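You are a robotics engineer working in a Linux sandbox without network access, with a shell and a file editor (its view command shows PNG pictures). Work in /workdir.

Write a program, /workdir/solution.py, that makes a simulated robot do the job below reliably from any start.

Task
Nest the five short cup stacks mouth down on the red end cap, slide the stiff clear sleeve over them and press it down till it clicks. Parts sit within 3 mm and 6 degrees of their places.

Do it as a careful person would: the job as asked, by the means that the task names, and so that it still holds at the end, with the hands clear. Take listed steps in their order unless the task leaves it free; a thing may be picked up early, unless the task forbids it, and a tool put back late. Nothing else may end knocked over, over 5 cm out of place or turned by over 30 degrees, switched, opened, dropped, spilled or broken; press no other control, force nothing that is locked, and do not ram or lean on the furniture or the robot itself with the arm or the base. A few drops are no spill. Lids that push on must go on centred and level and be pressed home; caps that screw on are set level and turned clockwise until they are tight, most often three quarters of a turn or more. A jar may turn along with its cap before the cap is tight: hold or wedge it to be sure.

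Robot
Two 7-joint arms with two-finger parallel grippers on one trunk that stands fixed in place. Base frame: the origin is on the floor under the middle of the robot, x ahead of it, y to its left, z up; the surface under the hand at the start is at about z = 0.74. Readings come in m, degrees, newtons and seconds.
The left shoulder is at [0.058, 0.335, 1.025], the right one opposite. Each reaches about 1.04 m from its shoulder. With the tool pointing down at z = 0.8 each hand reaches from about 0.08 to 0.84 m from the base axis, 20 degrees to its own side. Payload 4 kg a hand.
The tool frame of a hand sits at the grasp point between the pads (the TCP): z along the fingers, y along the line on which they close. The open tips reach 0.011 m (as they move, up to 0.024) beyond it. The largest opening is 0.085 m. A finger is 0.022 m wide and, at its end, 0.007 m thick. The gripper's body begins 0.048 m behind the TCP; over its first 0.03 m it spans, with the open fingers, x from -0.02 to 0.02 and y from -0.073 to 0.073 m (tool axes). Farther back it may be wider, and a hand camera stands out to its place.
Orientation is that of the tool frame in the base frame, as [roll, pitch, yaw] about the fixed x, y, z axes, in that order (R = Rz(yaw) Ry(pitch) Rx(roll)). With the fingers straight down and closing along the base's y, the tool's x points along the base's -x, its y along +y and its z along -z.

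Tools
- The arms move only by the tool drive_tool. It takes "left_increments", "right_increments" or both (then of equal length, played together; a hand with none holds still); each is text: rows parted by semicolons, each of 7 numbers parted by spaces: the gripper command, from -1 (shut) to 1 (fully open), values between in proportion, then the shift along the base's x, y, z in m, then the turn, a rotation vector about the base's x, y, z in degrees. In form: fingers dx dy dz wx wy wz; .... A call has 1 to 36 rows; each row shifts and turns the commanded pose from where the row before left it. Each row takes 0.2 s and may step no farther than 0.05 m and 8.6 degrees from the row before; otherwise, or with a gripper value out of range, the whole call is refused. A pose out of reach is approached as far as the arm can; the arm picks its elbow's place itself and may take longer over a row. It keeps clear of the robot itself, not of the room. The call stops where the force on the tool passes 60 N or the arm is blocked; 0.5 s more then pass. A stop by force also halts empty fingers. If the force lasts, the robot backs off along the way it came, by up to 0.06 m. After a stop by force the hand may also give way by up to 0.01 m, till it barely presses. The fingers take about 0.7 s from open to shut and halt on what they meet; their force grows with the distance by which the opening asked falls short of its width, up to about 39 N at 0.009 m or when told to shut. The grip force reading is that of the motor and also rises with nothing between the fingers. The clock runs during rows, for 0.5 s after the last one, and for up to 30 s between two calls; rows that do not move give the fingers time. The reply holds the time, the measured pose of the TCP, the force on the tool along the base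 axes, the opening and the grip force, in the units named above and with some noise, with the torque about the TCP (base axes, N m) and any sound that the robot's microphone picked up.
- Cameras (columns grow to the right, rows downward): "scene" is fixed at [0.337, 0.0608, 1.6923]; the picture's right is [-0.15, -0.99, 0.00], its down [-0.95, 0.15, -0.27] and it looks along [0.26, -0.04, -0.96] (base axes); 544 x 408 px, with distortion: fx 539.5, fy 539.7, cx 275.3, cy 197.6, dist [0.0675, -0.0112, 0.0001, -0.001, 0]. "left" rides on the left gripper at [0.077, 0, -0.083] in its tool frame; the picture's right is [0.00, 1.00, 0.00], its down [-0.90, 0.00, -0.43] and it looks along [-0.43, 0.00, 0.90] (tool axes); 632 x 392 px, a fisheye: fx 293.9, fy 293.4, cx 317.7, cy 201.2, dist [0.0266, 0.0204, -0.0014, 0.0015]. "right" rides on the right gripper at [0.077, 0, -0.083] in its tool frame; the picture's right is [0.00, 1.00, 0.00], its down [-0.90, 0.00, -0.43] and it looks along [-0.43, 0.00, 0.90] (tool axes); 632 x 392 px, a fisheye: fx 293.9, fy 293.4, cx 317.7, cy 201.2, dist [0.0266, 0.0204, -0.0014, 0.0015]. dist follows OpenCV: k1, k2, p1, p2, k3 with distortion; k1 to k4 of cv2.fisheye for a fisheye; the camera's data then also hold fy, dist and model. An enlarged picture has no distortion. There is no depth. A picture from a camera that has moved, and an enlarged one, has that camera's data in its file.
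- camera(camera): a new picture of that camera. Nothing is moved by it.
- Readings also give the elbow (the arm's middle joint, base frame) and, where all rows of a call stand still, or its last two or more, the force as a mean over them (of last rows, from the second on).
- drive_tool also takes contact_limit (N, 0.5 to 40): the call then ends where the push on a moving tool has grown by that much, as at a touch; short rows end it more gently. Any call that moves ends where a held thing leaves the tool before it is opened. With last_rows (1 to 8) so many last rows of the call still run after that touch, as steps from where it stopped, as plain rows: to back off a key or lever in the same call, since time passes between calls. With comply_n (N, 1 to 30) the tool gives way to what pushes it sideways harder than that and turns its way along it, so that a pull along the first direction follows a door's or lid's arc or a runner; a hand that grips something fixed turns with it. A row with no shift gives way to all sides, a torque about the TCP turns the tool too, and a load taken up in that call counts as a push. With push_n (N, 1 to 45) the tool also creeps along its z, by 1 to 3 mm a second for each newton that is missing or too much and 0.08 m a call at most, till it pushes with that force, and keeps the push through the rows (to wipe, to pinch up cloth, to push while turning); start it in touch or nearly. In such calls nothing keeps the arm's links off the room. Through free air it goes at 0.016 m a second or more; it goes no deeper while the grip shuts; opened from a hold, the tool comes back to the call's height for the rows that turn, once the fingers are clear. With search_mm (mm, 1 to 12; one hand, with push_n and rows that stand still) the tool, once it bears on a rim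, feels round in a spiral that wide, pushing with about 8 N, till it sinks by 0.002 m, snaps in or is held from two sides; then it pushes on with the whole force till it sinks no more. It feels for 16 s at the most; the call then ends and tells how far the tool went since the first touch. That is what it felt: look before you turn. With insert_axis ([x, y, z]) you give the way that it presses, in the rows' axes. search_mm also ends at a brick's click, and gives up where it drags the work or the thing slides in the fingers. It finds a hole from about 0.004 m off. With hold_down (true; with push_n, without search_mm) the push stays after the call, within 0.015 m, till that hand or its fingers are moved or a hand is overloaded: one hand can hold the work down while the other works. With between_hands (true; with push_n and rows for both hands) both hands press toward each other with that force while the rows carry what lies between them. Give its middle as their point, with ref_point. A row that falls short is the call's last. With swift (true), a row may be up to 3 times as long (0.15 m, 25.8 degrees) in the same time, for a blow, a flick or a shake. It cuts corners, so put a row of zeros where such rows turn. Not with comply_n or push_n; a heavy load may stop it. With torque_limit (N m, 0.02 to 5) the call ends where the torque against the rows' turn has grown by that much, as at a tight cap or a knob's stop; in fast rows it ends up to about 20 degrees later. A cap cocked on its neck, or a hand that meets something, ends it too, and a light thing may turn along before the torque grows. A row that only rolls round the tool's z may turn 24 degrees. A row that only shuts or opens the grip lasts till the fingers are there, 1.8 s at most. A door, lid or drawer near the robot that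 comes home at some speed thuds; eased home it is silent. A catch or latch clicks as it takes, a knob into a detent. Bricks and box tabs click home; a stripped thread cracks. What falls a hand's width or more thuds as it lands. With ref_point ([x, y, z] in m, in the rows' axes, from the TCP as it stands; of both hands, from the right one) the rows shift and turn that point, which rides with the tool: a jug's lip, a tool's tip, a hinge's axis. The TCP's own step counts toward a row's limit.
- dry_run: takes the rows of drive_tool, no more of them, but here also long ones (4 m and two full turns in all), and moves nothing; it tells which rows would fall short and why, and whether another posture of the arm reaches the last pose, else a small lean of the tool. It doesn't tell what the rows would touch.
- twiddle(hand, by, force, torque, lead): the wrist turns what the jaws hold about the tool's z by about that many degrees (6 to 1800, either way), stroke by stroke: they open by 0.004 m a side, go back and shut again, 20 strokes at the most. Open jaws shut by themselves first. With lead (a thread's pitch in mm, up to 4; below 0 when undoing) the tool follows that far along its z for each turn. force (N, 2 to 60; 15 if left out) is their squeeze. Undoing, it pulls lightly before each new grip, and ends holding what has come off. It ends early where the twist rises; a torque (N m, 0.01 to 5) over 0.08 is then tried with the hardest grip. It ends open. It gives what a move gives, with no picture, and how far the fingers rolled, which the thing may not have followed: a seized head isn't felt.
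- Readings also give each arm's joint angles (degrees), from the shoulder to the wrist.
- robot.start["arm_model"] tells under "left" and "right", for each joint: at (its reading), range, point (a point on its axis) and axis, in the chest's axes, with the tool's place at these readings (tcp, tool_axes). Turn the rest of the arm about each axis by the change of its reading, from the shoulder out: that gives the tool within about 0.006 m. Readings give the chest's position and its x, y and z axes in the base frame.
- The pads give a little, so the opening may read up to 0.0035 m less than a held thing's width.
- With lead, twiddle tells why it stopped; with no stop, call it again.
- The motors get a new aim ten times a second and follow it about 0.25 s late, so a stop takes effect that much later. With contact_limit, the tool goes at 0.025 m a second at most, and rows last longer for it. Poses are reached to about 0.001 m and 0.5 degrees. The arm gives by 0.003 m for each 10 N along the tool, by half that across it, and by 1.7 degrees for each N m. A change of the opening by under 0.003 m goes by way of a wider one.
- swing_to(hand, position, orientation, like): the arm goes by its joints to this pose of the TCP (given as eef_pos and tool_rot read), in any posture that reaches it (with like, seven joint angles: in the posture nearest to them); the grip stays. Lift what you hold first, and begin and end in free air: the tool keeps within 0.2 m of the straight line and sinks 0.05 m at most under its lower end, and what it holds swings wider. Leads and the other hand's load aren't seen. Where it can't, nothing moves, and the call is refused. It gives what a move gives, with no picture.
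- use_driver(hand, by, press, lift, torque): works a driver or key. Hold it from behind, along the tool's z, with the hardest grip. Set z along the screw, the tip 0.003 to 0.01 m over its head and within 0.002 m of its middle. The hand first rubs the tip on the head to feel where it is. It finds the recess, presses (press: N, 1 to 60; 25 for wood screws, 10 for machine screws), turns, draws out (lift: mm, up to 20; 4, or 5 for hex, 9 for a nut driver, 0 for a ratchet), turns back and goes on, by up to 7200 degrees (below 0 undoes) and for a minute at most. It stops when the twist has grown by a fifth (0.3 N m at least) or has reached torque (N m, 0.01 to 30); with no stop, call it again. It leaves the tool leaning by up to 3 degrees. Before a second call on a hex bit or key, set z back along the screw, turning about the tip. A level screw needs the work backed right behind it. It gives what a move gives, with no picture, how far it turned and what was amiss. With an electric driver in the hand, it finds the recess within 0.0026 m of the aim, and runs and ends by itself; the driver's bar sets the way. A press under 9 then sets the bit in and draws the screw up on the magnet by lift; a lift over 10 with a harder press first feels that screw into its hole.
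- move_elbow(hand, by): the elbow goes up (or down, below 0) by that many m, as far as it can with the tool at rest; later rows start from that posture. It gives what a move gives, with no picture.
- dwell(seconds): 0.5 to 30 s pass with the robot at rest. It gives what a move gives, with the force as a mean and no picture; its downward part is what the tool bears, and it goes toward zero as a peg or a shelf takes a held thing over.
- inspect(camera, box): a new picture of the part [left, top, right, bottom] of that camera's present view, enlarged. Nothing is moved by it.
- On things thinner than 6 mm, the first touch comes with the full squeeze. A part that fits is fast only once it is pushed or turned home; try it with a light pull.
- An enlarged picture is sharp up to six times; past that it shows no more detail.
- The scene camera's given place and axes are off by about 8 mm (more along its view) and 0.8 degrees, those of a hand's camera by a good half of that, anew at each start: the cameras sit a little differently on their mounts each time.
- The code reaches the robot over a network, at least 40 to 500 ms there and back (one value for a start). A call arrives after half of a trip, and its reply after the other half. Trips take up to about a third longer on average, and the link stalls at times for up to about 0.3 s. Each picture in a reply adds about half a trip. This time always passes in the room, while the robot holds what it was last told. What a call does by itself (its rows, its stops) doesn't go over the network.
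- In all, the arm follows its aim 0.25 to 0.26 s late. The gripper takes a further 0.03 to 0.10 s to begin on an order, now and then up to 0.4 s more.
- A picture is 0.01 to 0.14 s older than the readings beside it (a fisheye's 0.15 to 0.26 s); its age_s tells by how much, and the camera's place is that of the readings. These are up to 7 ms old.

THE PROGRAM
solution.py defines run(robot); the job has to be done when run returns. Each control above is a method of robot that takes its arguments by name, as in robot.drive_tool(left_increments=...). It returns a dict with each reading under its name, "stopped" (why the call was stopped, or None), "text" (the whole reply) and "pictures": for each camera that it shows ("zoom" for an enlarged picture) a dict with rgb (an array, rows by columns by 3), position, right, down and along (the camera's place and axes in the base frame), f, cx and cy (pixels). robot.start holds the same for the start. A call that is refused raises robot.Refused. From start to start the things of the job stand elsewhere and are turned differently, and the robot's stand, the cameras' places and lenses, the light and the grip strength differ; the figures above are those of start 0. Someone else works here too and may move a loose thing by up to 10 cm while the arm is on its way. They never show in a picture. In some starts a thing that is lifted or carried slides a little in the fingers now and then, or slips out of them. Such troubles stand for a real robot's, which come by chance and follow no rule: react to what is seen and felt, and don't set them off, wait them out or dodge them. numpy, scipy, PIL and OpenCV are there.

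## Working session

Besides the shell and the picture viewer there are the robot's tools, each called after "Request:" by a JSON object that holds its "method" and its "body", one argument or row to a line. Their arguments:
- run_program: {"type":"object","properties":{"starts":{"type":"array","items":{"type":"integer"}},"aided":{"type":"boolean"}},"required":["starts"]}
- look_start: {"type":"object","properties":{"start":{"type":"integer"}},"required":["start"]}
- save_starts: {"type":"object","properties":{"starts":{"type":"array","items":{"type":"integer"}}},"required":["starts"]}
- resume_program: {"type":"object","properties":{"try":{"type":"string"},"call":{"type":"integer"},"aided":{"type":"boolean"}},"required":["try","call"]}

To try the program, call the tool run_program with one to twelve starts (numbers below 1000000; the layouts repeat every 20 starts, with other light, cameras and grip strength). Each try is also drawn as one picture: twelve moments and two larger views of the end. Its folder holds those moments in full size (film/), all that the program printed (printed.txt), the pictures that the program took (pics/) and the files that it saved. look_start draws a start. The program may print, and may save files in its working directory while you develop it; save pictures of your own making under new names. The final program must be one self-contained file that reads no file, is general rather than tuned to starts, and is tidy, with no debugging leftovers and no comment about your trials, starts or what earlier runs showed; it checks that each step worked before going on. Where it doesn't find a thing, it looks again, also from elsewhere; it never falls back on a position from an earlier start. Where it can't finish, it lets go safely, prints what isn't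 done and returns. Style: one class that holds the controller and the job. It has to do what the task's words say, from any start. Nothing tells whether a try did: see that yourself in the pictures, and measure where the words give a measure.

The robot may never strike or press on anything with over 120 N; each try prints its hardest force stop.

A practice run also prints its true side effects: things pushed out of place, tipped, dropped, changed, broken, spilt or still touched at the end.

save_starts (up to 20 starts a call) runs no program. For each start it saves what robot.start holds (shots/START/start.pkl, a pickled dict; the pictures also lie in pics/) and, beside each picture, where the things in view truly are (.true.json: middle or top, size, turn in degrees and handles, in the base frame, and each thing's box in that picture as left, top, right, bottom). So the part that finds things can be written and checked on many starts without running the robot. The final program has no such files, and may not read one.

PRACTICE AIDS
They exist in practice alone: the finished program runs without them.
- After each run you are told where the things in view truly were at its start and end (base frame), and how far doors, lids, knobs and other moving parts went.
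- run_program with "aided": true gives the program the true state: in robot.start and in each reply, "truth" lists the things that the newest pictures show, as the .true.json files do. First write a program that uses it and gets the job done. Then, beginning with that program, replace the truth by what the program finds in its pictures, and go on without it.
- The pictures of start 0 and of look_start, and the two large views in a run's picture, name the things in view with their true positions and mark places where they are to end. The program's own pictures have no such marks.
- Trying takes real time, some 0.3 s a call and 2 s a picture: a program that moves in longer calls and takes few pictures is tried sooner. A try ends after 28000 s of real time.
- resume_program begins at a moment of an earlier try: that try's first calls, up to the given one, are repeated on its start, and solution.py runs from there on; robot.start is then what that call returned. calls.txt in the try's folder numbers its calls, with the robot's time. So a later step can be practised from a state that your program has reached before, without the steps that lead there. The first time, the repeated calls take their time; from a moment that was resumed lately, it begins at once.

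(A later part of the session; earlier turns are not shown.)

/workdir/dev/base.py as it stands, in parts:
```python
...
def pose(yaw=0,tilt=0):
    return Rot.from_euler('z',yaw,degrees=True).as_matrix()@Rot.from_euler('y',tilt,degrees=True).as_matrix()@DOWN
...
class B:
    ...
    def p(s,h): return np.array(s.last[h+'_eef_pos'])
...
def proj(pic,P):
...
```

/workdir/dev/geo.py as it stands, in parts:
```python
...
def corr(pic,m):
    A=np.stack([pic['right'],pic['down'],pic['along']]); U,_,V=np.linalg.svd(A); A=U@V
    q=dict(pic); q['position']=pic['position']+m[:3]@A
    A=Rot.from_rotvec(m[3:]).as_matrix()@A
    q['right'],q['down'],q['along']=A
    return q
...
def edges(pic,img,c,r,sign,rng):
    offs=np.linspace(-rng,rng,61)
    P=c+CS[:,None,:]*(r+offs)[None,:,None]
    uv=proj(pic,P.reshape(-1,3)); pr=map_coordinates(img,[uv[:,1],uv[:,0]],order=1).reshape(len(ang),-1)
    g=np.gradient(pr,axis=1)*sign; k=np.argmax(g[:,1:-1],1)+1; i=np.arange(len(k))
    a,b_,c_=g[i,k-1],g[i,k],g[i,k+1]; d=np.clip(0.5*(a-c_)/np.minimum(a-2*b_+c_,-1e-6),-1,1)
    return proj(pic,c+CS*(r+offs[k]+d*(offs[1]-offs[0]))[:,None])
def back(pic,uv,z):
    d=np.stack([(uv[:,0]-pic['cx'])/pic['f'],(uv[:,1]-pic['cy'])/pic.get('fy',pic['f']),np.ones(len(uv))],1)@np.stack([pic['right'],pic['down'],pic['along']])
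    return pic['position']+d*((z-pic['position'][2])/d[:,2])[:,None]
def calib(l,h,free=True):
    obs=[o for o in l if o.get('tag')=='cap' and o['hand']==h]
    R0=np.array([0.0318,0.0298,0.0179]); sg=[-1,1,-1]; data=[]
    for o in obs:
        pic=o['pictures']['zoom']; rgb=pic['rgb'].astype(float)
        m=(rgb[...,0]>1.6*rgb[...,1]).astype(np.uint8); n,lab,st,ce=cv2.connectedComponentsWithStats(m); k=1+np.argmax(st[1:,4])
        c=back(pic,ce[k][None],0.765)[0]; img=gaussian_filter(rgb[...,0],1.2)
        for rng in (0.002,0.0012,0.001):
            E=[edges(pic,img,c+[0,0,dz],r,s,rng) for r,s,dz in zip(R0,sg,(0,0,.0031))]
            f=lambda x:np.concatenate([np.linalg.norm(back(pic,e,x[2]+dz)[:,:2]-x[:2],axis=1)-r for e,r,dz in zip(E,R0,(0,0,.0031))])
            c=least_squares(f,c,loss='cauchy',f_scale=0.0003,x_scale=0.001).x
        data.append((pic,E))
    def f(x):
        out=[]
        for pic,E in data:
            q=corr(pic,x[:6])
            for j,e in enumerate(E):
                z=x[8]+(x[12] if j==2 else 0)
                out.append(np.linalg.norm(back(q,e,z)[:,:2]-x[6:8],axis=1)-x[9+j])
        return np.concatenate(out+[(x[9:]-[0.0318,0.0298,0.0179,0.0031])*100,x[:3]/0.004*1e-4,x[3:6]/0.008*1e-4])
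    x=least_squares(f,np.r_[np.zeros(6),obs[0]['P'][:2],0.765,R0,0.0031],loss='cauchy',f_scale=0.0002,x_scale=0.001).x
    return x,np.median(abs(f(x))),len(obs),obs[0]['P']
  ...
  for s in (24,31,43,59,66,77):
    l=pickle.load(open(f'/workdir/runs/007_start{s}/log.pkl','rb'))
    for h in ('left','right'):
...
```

```bash
cd /workdir/dev; cat > geo3.py <<'EOF'
from geo import *
import matplotlib; matplotlib.use('Agg'); import matplotlib.pyplot as plt
EOF
python3 geo3.py 2>&1 | tail -1; cat > geo3.py <<'EOF'
from geo import *
np.set_printoptions(precision=2,suppress=True,linewidth=220)
res={}
prof={}
for s in (24,43,59,66,77):
    l=pickle.load(open(f'/workdir/runs/007_start{s}/log.pkl','rb'))
    for h in ('left','right'):
        x,r,n,P=calib(l,h)
        for o in l:
            if o.get('tag') in('cup','sleeve') and o['hand']==h:
                q=corr(o['pictures']['zoom'],x[:6]); img=gaussian_filter(q['rgb'][...,0].astype(float),1.0)
                dz=x[8]-0.765
                F=[('cup',0.807,0.0187,-1)] if o['tag']=='cup' else [('sl_out',0.898,0.0285,-1),('sl_in',0.898,0.024,1),('mouth_out',0.741,0.0285,-1),('mouth_in',0.741,0.0268,1)]
                c=np.array([*o['P'][:2],0.0])
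                for name,z,r0,sg in F:
                    c[2]=z+dz; r=r0
                    for rng in (0.0025,0.001,0.0008):
                        e=back(q,edges(q,img,c,r,sg,rng),c[2])[:,:2]
                        y=least_squares(lambda y:np.linalg.norm(e-y[:2],axis=1)-y[2],[*c[:2],r],loss='cauchy',f_scale=0.0002,x_scale=0.001).x
                        c[:2]=y[:2]; r=y[2]
                    res.setdefault(name,[]).append([*(c[:2]-o['P'][:2])*1e3,r*1e3])
                    offs=np.arange(-0.005,0.0021,0.00025)
                    uv=proj(q,(c+CS[:,None,:]*(r0+offs)[None,:,None]).reshape(-1,3)); pr=map_coordinates(img,[uv[:,1],uv[:,0]],order=1).reshape(len(ang),-1)
                    prof.setdefault(name,[]).append(np.median(pr,0))
for k,v in res.items():
    v=np.array(v); print(k,len(v),'median',np.median(v,0),'std',v.std(0)); print(v[:12,2])
print(offs*1e3)
for k in ('cup','sl_out','mouth_out'): print(k); print(np.array(prof[k][::max(1,len(prof[k])//4)]).astype(int))
EOF
python3 geo3.py
```

```text
ModuleNotFoundError: No module named 'matplotlib'
cup 29 median [-0.26 -0.13 18.7 ] std [0.43 1.2  0.31]
[18.68 18.71 18.71 18.71 18.69 18.72 20.17 18.77 18.7  18.7  18.72 18.69]
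sl_out 9 median [ 0.4   0.15 27.64] std [0.46 1.01 0.13]
[27.59 27.7  27.62 27.71 27.64 27.3  27.64 27.73 27.72]
sl_in 9 median [ 0.32  0.23 23.59] std [0.45 1.1  0.1 ]
[23.59 23.59 23.5  23.59 23.47 23.29 23.59 23.65 23.56]
mouth_out 9 median [-0.01  0.04 28.43] std [0.35 1.45 0.09]
[28.43 28.43 28.39 28.41 28.43 28.21 28.36 28.55 28.5 ]
mouth_in 9 median [ 0.01 -0.13 26.93] std [0.34 1.47 0.07]
[26.94 27.01 26.89 26.93 26.85 26.77 27.   26.98 26.92]
[-5.   -4.75 -4.5  -4.25 -4.   -3.75 -3.5  -3.25 -3.   -2.75 -2.5  -2.25 -2.   -1.75 -1.5  -1.25 -1.   -0.75 -0.5  -0.25  0.    0.25  0.5   0.75  1.    1.25  1.5   1.75  2.  ]
cup
[[197 195 194 191 188 185 180 175 168 161 153 145 138 133 113 135 174 196 201 189 160 115  82  76  76  76  75  75  75]
 [254 254 252 249 243 236 230 226 222 217 212 206 190 155 142 176 217 243 253 246 217 175 116  87  86  86  86  86  86]
 [221 219 215 212 209 205 201 197 192 187 182 167 152 134 140 166 190 221 226 215 182 155 141 125 120 110  95  92  82]
 [169 166 164 162 159 156 153 147 144 140 135 122 102  91 115 136 167 175 168 142 114  77  52  52  52  52  53  53  54]
 [156 155 153 151 148 144 138 133 125 116 109 104 100  95  90  97 128 153 161 155 139 121 110 103  98  94  90  82  80]]
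sl_out
[[120 121 125 142 172 204 211 208 198 188 184 182 182 182 179 169 150 119  92  80  78  77  76  76  75  75  75  75  75]
 [219 241 251 254 254 254 254 254 254 254 253 249 245 242 234 217 183 144 109  93  88  87  87  86  86  86  87  86  86]
 [170 200 217 219 224 227 227 227 226 224 219 211 208 204 197 182 156 121  92  77  72  71  71  71  71  71  71  71  71]
 [132 139 151 164 169 170 170 170 170 168 166 164 158 154 152 142 117  87  67  59  56  53  53  53  54  54  54  55  55]
 [140 157 166 178 194 202 203 203 200 197 191 186 182 180 174 165 147 119  93  77  71  66  67  69  70  70  71  71  70]]
mouth_out
[[ 63  63  63  62  62  62  62  62  61  61  62  65  71  80  91 102 108 108 103  94  85  77  70  65  62  61  62  63  66]
 [ 79  79  79  79  78  77  78  79  79  80  82  85  93 103 114 125 132 129 123 110 100  91  86  82  81  81  82  83  84]
 [ 93  90  89  89  89  88  88  86  85  86  86  89  96 107 119 129 136 137 132 119 105  90  80  74  70  69  70  70  71]
 [ 58  59  62  65  64  61  60  60  59  58  59  61  64  71  83  93 103 105 100  88  73  62  55  54  55  55  56  57  58]
 [ 86  86  85  85  84  84  83  82  82  82  83  87  93 100 109 117 123 123 120 115 108  98  89  81  74  69  66  65  65]]
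```

```bash
cd /workdir/dev; cat > p1_head.py <<'EOF'
"""Nest five cup stacks on the red end cap, then click the clear sleeve down over them.

Both hand cameras are calibrated on the cap and survey the table. Every part is measured again just
before it is gripped and while it is held; when something is not as expected, the hand backs off,
the table is surveyed anew and the job goes on from what is really there. Lengths are in metres.
"""
from collections import namedtuple
from functools import lru_cache
from itertools import product

import cv2
import numpy as np
from scipy.ndimage import map_coordinates
from scipy.optimize import least_squares
from scipy.spatial.transform import Rotation

Pose = namedtuple("Pose", "at turn")
# A picture with its camera. The rows of axes are right, down and along; dist is None if enlarged.
View = namedtuple("View", "rgb origin axes focal middle dist")
# A wide view with a value from 0 to 1 for each pixel; seen is 0 where the hand hides the table.
Sight = namedtuple("Sight", "view blue pale red light seen")
# A bright circle that lies depth under a part's top and shows best in one colour channel.
Ring = namedtuple("Ring", "depth inner outer channel")
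# A round thing: its radius at some depths under its top, the ring on its top, and how to grip it.
Shape = namedtuple("Shape", "name depths radii ring grip", defaults=(None, None))
Grip = namedtuple("Grip", "depth wide tight lean")
# The axis of a part points from its mouth to its closed top.
Part = namedtuple("Part", "shape top axis")
Plan = namedtuple("Plan", "cost gap hand part pick place")

STACK = Shape("cup stack", (0, 0.050, 0.067), (0.0187, 0.025, 0.025),
              Ring(0, 0.0177, 0.0187, 1), Grip(0.017, 0.064, 0.0385, 30))
SLEEVE = Shape("sleeve", (0, 0.158), (0.0285, 0.0285),
               Ring(0, 0.0236, 0.0278, 0), Grip(0.023, 0.085, 0.050, 40))
CAP = Shape("end cap", (0, 0.025), (0.032, 0.032), Ring(0, 0.0298, 0.0318, 0))
HOLDER = Shape("holder", (0, 0.016), (0.055, 0.075))
SLEEVE_MOUTH = Ring(0.157, 0.0269, 0.0284, 0)
STACKS = 5
PITCH = 0.021           # each nested stack raises the pile by this much
SEAT_DEPTH = 0.013      # the cups and the sleeve stand this far under the cap's rim
ROUGH_TABLE = 0.74      # until it has been measured
CARD_HEIGHT = 0.28      # the instruction cards on the benches are no taller than this
CARD_LEAN = 0.45        # and lean away from the robot by at least this much of their height

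SIDES = {"left": 1, "right": -1}
UP = np.array([0.0, 0.0, 1.0])
FULL_OPENING = 0.085
MAP_CORNER, MAP_CELL, MAP_SIZE = np.array([0.25, -0.70]), 0.004, (200, 350)


class Setback(Exception):
    """A step did not go as expected; the job can go on after a new look."""


class Stuck(Exception):
    """The job cannot be finished."""


def unit(vector):
    return vector / np.maximum(np.linalg.norm(vector, axis=-1, keepdims=True), 1e-9)


def circle(count):
    """Evenly spaced unit vectors in a plane."""
    angles = np.arange(count) * 2 * np.pi / count
    return np.stack([np.cos(angles), np.sin(angles)], axis=-1)


def heading(degrees):
    """The level unit vector that points this far to the left of ahead."""
    return np.array([np.cos(np.radians(degrees)), np.sin(np.radians(degrees)), 0.0])


def bearing(vector):
    return np.degrees(np.arctan2(vector[1], vector[0]))


def apart(first, second):
    """The level distance between points."""
    return np.linalg.norm(np.asarray(first)[..., :2] - np.asarray(second)[..., :2], axis=-1)


def at_height(point, height):
    return np.array([point[0], point[1], height])


def across(axis):
    """Two unit vectors square to an axis and to each other, as rows."""
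    first = unit(np.cross(axis, [0.48, 0.6, 0.64]))
    return np.stack([first, np.cross(axis, first)], axis=-2)


def attitude(azimuth, lean):
    """Tool axes for fingers that lean from straight down toward azimuth, camera on the far side."""
    ahead, lean = heading(azimuth), np.radians(lean)
    x, z = np.cos(lean) * ahead + np.sin(lean) * UP, np.sin(lean) * ahead - np.cos(lean) * UP
    return np.stack([x, np.cross(z, x), z], axis=1)


def turn_between(start, end):
    """The rotation vector, in degrees about the base axes, from one attitude to another."""
    return Rotation.from_matrix(end @ start.T).as_rotvec(degrees=True)


def turned(turn, degrees):
    return Rotation.from_rotvec(degrees, degrees=True).as_matrix() @ turn


def raised(pose, by):
    return Pose(pose.at + by * UP, pose.turn)


def length(shape):
    return shape.depths[-1]


def mouth(part):
    return part.top - length(part.shape) * part.axis


def standing(part):
    return part.axis[2] > 0.95


def in_tool(part, pose):
    return Part(part.shape, (part.top - pose.at) @ pose.turn, part.axis @ pose.turn)


def in_base(load, pose):
    return Part(load.shape, pose.at + pose.turn @ load.top, pose.turn @ load.axis)


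def surface(shape, tops, axes, depths):
    """Points on the wall of one or many placings of a shape, in circles at the given depths."""
    spokes = circle(16) @ across(axes)
    radii = np.interp(depths, shape.depths, shape.radii)
    return np.concatenate([(tops - depth * axes)[..., None, :] + radius * spokes
                           for depth, radius in zip(depths, radii)], axis=-2)


def distance_to(part, points):
    """How far points lie outside a part; zero inside."""
    depth = (part.top - points) @ part.axis
    radial = np.linalg.norm(points - part.top + depth[..., None] * part.axis, axis=-1)
    beside = radial - np.interp(depth, part.shape.depths, part.shape.radii)
    beyond = np.maximum(-depth, depth - length(part.shape))
    return np.hypot(np.maximum(beside, 0), np.maximum(beyond, 0))


def box_points(*spans):
    """Points on the faces of a box, about a centimetre apart."""
    steps = [np.linspace(low, high, int(abs(high - low) / 0.011) + 2) for low, high in spans]
    points = np.stack(np.meshgrid(*steps), axis=-1).reshape(-1, 3)
    return points[np.isclose(points[:, :, None], np.array(spans)).any(axis=(1, 2))]


@lru_cache(maxsize=None)
def finger_boxes(opening):
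    """The fingers, their links and the palm, each as points in the tool frame."""
    half = opening / 2
    tip = np.sqrt(0.057 ** 2 - (half - 0.005) ** 2) - 0.033
    boxes = [box_points((-0.02, 0.02), (-0.04, 0.04), (-0.1, -0.048))]
    for x, y, z in (((-0.011, 0.011), (half, half + 0.014), (tip - 0.04, tip)),
                    ((-0.018, 0.018), (half - 0.006, half + 0.031), (tip - 0.062, tip - 0.038)),
                    ((-0.02, 0.02), (0.02, max(half + 0.031, 0.064)), (-0.097, tip - 0.06))):
        boxes += [box_points(x, y, z) * [1, side, 1] for side in (1, -1)]
    return boxes


@lru_cache(maxsize=None)
def hand_points(opening):
    """The whole hand up to the wrist, with its camera and fittings, as points in the tool frame."""
    fittings = [box_points((0.062, 0.096), (-0.014, 0.014), (-0.12, -0.081)),
                box_points((0.03, 0.08), (-0.048, 0.048), (-0.178, -0.128)),
                box_points((-0.055, -0.03), (-0.016, 0.016), (-0.122, -0.079))]
    wrist = [np.c_[circle(16) * (0.04 if back < 0.16 else 0.05), np.full(16, -back)]
             for back in np.arange(0.092, 0.37, 0.018)]
    return np.concatenate(finger_boxes(opening) + fittings + wrist)


def map_points(height):
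    """The middle of every cell of the table map, at one height."""
    cells = np.stack(np.indices(MAP_SIZE), axis=-1) * MAP_CELL + MAP_CORNER
    return np.dstack([cells, np.full(MAP_SIZE, height)])


def read_map(values, points):
    cells = (points[..., :2] - MAP_CORNER) / MAP_CELL
    return map_coordinates(values, np.moveaxis(cells, -1, 0), order=1, mode="nearest")


def project(view, points):
    """The pixels at which points of the base frame show."""
    local = (points - view.origin) @ view.axes.T
    if view.dist is None:
        return view.middle + view.focal * local[..., :2] / local[..., 2:]
    off_axis = np.linalg.norm(local[..., :2], axis=-1, keepdims=True) + 1e-12
    angle = np.arctan2(off_axis, local[..., 2:])
    bent = angle * np.polyval([*view.dist[::-1], 1], angle ** 2)
    return view.middle + view.focal * local[..., :2] * bent / off_axis


def sample(image, pixels):
    """The values of an image between its pixels; zero outside it."""
    return map_coordinates(image, [pixels[..., 1], pixels[..., 0]], order=1)


def ramp(values, low, high):
    return np.clip((values - low) / (high - low), 0, 1)


def log_colours(view, blur):
    return np.log(cv2.GaussianBlur(view.rgb.astype(np.float32), (0, 0), blur) + 6)


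def ring_vote(light, view, ring, centre, spokes, basis, reach):
    """The best place for a ring in one plane, and the share of it that stands out there."""
    cell = 0.0004
    margin = 0.0005 + (ring.outer - ring.inner) / 8
    radii = np.array([ring.inner - margin, (ring.inner + ring.outer) / 2, ring.outer + margin])
    shifts = np.rint(spokes[:, None, :] * radii[:, None] / cell).astype(int)
    border, span = np.abs(shifts).max(), int(reach / cell)
    steps = np.arange(-border - span, border + span + 1) * cell
    plane = centre + steps[:, None, None] * basis[0] + steps[None, :, None] * basis[1]
    flat = cv2.remap(light, project(view, plane).astype(np.float32), None, cv2.INTER_LINEAR,
                     borderMode=cv2.BORDER_REPLICATE)
    size, votes = 2 * span + 1, 0
    for spoke in shifts + border:
        inner, middle, outer = (flat[i:i + size, j:j + size] for i, j in spoke)
        votes = votes + ramp(middle - np.maximum(inner, outer), 0.01, 0.1)
    i, j = np.unravel_index(np.argmax(votes), votes.shape)
    return votes[i, j] / len(spokes), plane[i + border, j + border]


def find_edges(light, view, centre, spokes, offsets):
    """Along each spoke, the point where the light falls fastest, and how fast it falls there."""
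    radii = np.linalg.norm(spokes, axis=1, keepdims=True)
    points = centre + (spokes / radii)[:, None, :] * (radii + offsets)[:, :, None]
    fall = -np.gradient(sample(light, project(view, points)), axis=1)
    fall /= abs(offsets[1] - offsets[0]) * 1000
    return points[np.arange(len(points)), fall.argmax(axis=1)], fall.max(axis=1)


def find_ring(view, ring, centre, axis, reach, rise=(0, 0), squeeze=None):
    """Measure a ring near centre: within reach across its axis and within rise along it.

    With squeeze, the ring may be pressed to an oval along that direction. Gives its middle and the
    share of it that was seen.
    """
    light = log_colours(view, 1.2)[..., ring.channel].copy()
    basis = across(axis)
    if squeeze is not None:
        basis = np.stack([unit(np.cross(squeeze, axis)), unit(squeeze - (squeeze @ axis) * axis)])
    flat_spokes = circle(72)
    bulge = flat_spokes[:, 0] ** 2 - flat_spokes[:, 1] ** 2
    step = (view.origin - centre - rise[1] * axis) @ axis * 0.0005 / ring.outer
    heights = np.linspace(*rise, int((rise[1] - rise[0]) / step) + 2) if rise[1] > rise[0] else [0]
    trials = [(*ring_vote(light, view, ring, centre + height * axis,
                          (flat_spokes * (1 + oval * bulge[:, None]))[::2], basis, reach), oval)
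              for height in heights for oval in ((0,) if squeeze is None else (0, 0.03, 0.06))]
    _, centre, oval = max(trials, key=lambda trial: trial[0])
    free = np.array([1, 1, len(heights) > 1, squeeze is not None]) * [1, 1, 1, 1 / ring.outer]

    def misfit(change):
        shift = change * free
        middle = centre + shift[:2] @ basis + shift[2] * axis
        rays = edges - view.origin
        hits = view.origin + rays * ((middle - view.origin) @ axis / (rays @ axis))[..., None]
        wanted = np.outer([ring.inner, ring.outer], 1 + (oval + shift[3]) * bulge)
        return ((np.linalg.norm(hits - middle, axis=-1) - wanted) * ramp(falls, 0.03, 0.15)).ravel()

    for span in (0.0009, 0.0005):
        spokes = (flat_spokes * (1 + oval * bulge[:, None])) @ basis
        offsets = np.linspace(-span, span, 41)
        edges, falls = map(np.array, zip(
            find_edges(light, view, centre, spokes * ring.inner, -offsets),
            find_edges(light, view, centre, spokes * ring.outer, offsets)))
        fit = least_squares(misfit, np.zeros(4), loss="cauchy", f_scale=0.00015, x_scale=0.001,
                            gtol=None, max_nfev=30)
        shift = fit.x * free
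        centre, oval = centre + shift[:2] @ basis + shift[2] * axis, oval + shift[3]
    sharp = (np.abs(fit.fun).reshape(2, -1) < 0.0003) & (falls > 0.1)
    return centre, sharp.all(axis=0).mean()


def outline_match(sight, shape, tops, axes):
    """How well placings of a solid shape show pale inside their outline and bare table outside."""
    pixels = project(sight.view, surface(shape, tops, axes, shape.depths))
    normals = circle(16)
    corners = np.take_along_axis(pixels, (pixels @ normals.T).argmax(axis=1)[..., None], axis=1)
    outline = np.concatenate([corners, (corners + np.roll(corners, 1, axis=1)) / 2], axis=1)
    normals = np.concatenate([normals, unit(normals + np.roll(normals, 1, axis=0))])
    margin = 0.003 * sight.view.focal[0] / np.linalg.norm(tops - sight.view.origin, axis=1)
    offsets = margin[:, None, None] * normals
    core = (corners + corners.mean(axis=1, keepdims=True)) / 2
    inside = sample(sight.pale, np.concatenate([outline - offsets, core], axis=1)).mean(axis=1)
    outside = sample(sight.blue, outline + offsets).mean(axis=1)
    return np.where(sample(sight.seen, outline).mean(axis=1) > 0.9, inside + outside - 1, np.nan)


def ring_match(sight, ring, tops, axes):
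    """How much of a ring stands out from both its sides, for placings of a part."""
    middles = tops - ring.depth * axes
    spokes = circle(24) @ across(axes)
    pixels = project(sight.view, middles[:, None] + spokes * (ring.inner + ring.outer) / 2)
    normals = unit(np.roll(pixels, 1, axis=1) - np.roll(pixels, -1, axis=1))[..., ::-1] * [1, -1]
    scale = sight.view.focal[0] / np.linalg.norm(middles - sight.view.origin, axis=1)
    offsets = (2 + scale * (ring.outer - ring.inner) * 0.7)[:, None, None] * normals
    sides = np.maximum(sample(sight.light, pixels + offsets), sample(sight.light, pixels - offsets))
    contrast = ramp(sample(sight.light, pixels) - sides, 0.02, 0.1 + 60 * (ring.outer - ring.inner))
    return np.where(sample(sight.seen, pixels).mean(axis=1) > 0.8, contrast.mean(axis=1), np.nan)


def agreed(scores):
    """The mean of the better half of the views that see each placing; two views at the least."""
    scores = np.asarray(scores)
    count = np.maximum((np.isfinite(scores).sum(axis=0) + 1) // 2, min(2, len(scores)))
    best_first = -np.sort(-np.nan_to_num(scores), axis=0)
    return (best_first * (np.arange(len(scores))[:, None] < count)).sum(axis=0) / count


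def match(sights, shape, tops, axes):
    """How well all the sights bear out each placing of a stack or of the sleeve, from 0 to 1."""
    if shape is STACK:
        return agreed([outline_match(sight, shape, tops, axes) for sight in sights])
    top, rim = (agreed([ring_match(sight, ring, tops, axes) for sight in sights])
                for ring in (shape.ring, SLEEVE_MOUTH))
    return 0.7 * top + 0.3 * rim
EOF
cat > t1.py <<'EOF'
import sys,pickle,time; from p1_head import *
np.set_printoptions(precision=2,suppress=True,linewidth=200)
def mk(p):
    return View(p['rgb'],p['position'],np.stack([p['right'],p['down'],p['along']]),np.array([p['f'],p.get('fy',p['f'])]),np.array([p['cx'],p['cy']]),p.get('dist'))
if __name__=='__main__':
  for s in (24,31,59,66):
    l=pickle.load(open(f'/workdir/runs/007_start{s}/log.pkl','rb'))
    out={}
    for o in l:
        if o.get('tag') in('cap','cup','sleeve'):
            sh,z={'cap':(CAP,0.765),'cup':(STACK,0.807),'sleeve':(SLEEVE,0.898)}[o['tag']]
            c=at_height(o['P'],z); t=time.time()
            m,q=find_ring(mk(o['pictures']['zoom']),sh.ring,c,UP,0.015,(-0.015,0.015)); t=time.time()-t
            m2,q2=find_ring(mk(o['pictures']['zoom']),sh.ring,c+[0.022,0.022,0],UP,0.012,(-0.015,0.015))
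            out.setdefault(o['tag'],[]).append(f"{o['hand'][0]}{np.round((m-c)*1e3).astype(int)} {q:.2f}/{q2:.2f}")
    for k,v in out.items(): print(s,k,' '.join(v))
  print(t)
EOF
python3 t1.py
```

```text
24 cap l[5 3 8] 0.97/0.00 l[0 4 0] 0.17/0.00 l[5 0 8] 0.99/0.00 l[0 3 8] 1.00/0.00 r[ 2 -3 -1] 0.94/0.01 r[ 3  0 -1] 0.99/0.01 r[-1 -3 -1] 1.00/0.03 r[ 2 -1 -8] 0.33/0.00
24 cup l[3 2 6] 0.90/0.10 l[1 4 7] 0.94/0.01 l[4 3 7] 0.93/0.07 l[1 3 8] 0.62/0.04 l[1 4 8] 0.94/0.01 l[2 4 7] 0.74/0.04
24 sleeve l[4 2 5] 0.18/0.06 r[ 1 -2 -3] 0.50/0.01
31 cap l[-5 -3  8] 1.00/0.00 l[-4 -5  7] 0.92/0.00 l[-5  2  7] 0.99/0.00 l[-8  0 -3] 0.21/0.01 r[ -2  -6 -10] 1.00/0.00 r[  2  -5 -10] 0.96/0.00 r[ -3  -2 -11] 0.88/0.01 r[  1  -2 -11] 1.00/0.00
31 cup l[-4 -4  7] 0.71/0.07 l[-3 -4  7] 0.64/0.06 l[-3 -5  8] 0.60/0.01 l[-3 -3  6] 0.78/0.04 r[ -4  -3 -12] 0.82/0.06
31 sleeve l[-4 -4  5] 0.81/0.04 r[ -4  -1 -13] 0.33/0.04
59 cap l[ 0 -1  3] 1.00/0.01 l[1 0 4] 0.86/0.01 l[-2  1  3] 0.92/0.00 l[-2  0  3] 1.00/0.00 r[ 4 -2 -2] 0.94/0.01 r[ 5  2 -3] 0.58/0.00 r[ 1 -4 -1] 0.99/0.01 r[ 4 -3  0] 1.00/0.00
59 cup l[ 1 -1  1] 0.78/0.08 l[ 1 -1  2] 0.74/0.01 l[ 2 -1  4] 0.82/0.04 l[1 0 2] 0.78/0.01 l[1 0 3] 0.86/0.01 l[ 1 -1  2] 0.85/0.06
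59 sleeve r[ 4 -3 -2] 0.64/0.04
66 cap l[ 4  2 -5] 1.00/0.01 l[ 3  5 -4] 0.96/0.04 l[ 3 -3 -4] 0.96/0.01 l[ 6  0 -3] 1.00/0.00 r[ 0  4 -5] 1.00/0.00 r[-3  4 -5] 1.00/0.01 r[ 4  2 -5] 1.00/0.03 r[ 2  5 -4] 1.00/0.01
66 cup l[ 3  4 -6] 0.97/0.14 l[ 4  4 -6] 0.94/0.04 l[ 3  3 -6] 0.90/0.06 l[ 3  4 -4] 0.90/0.01 l[ 3  4 -5] 0.93/0.03 r[ 2  4 -5] 0.93/0.01
66 sleeve l[ 3  2 -6] 0.40/0.01 r[ 2  4 -7] 0.61/0.06
0.0747530460357666
```

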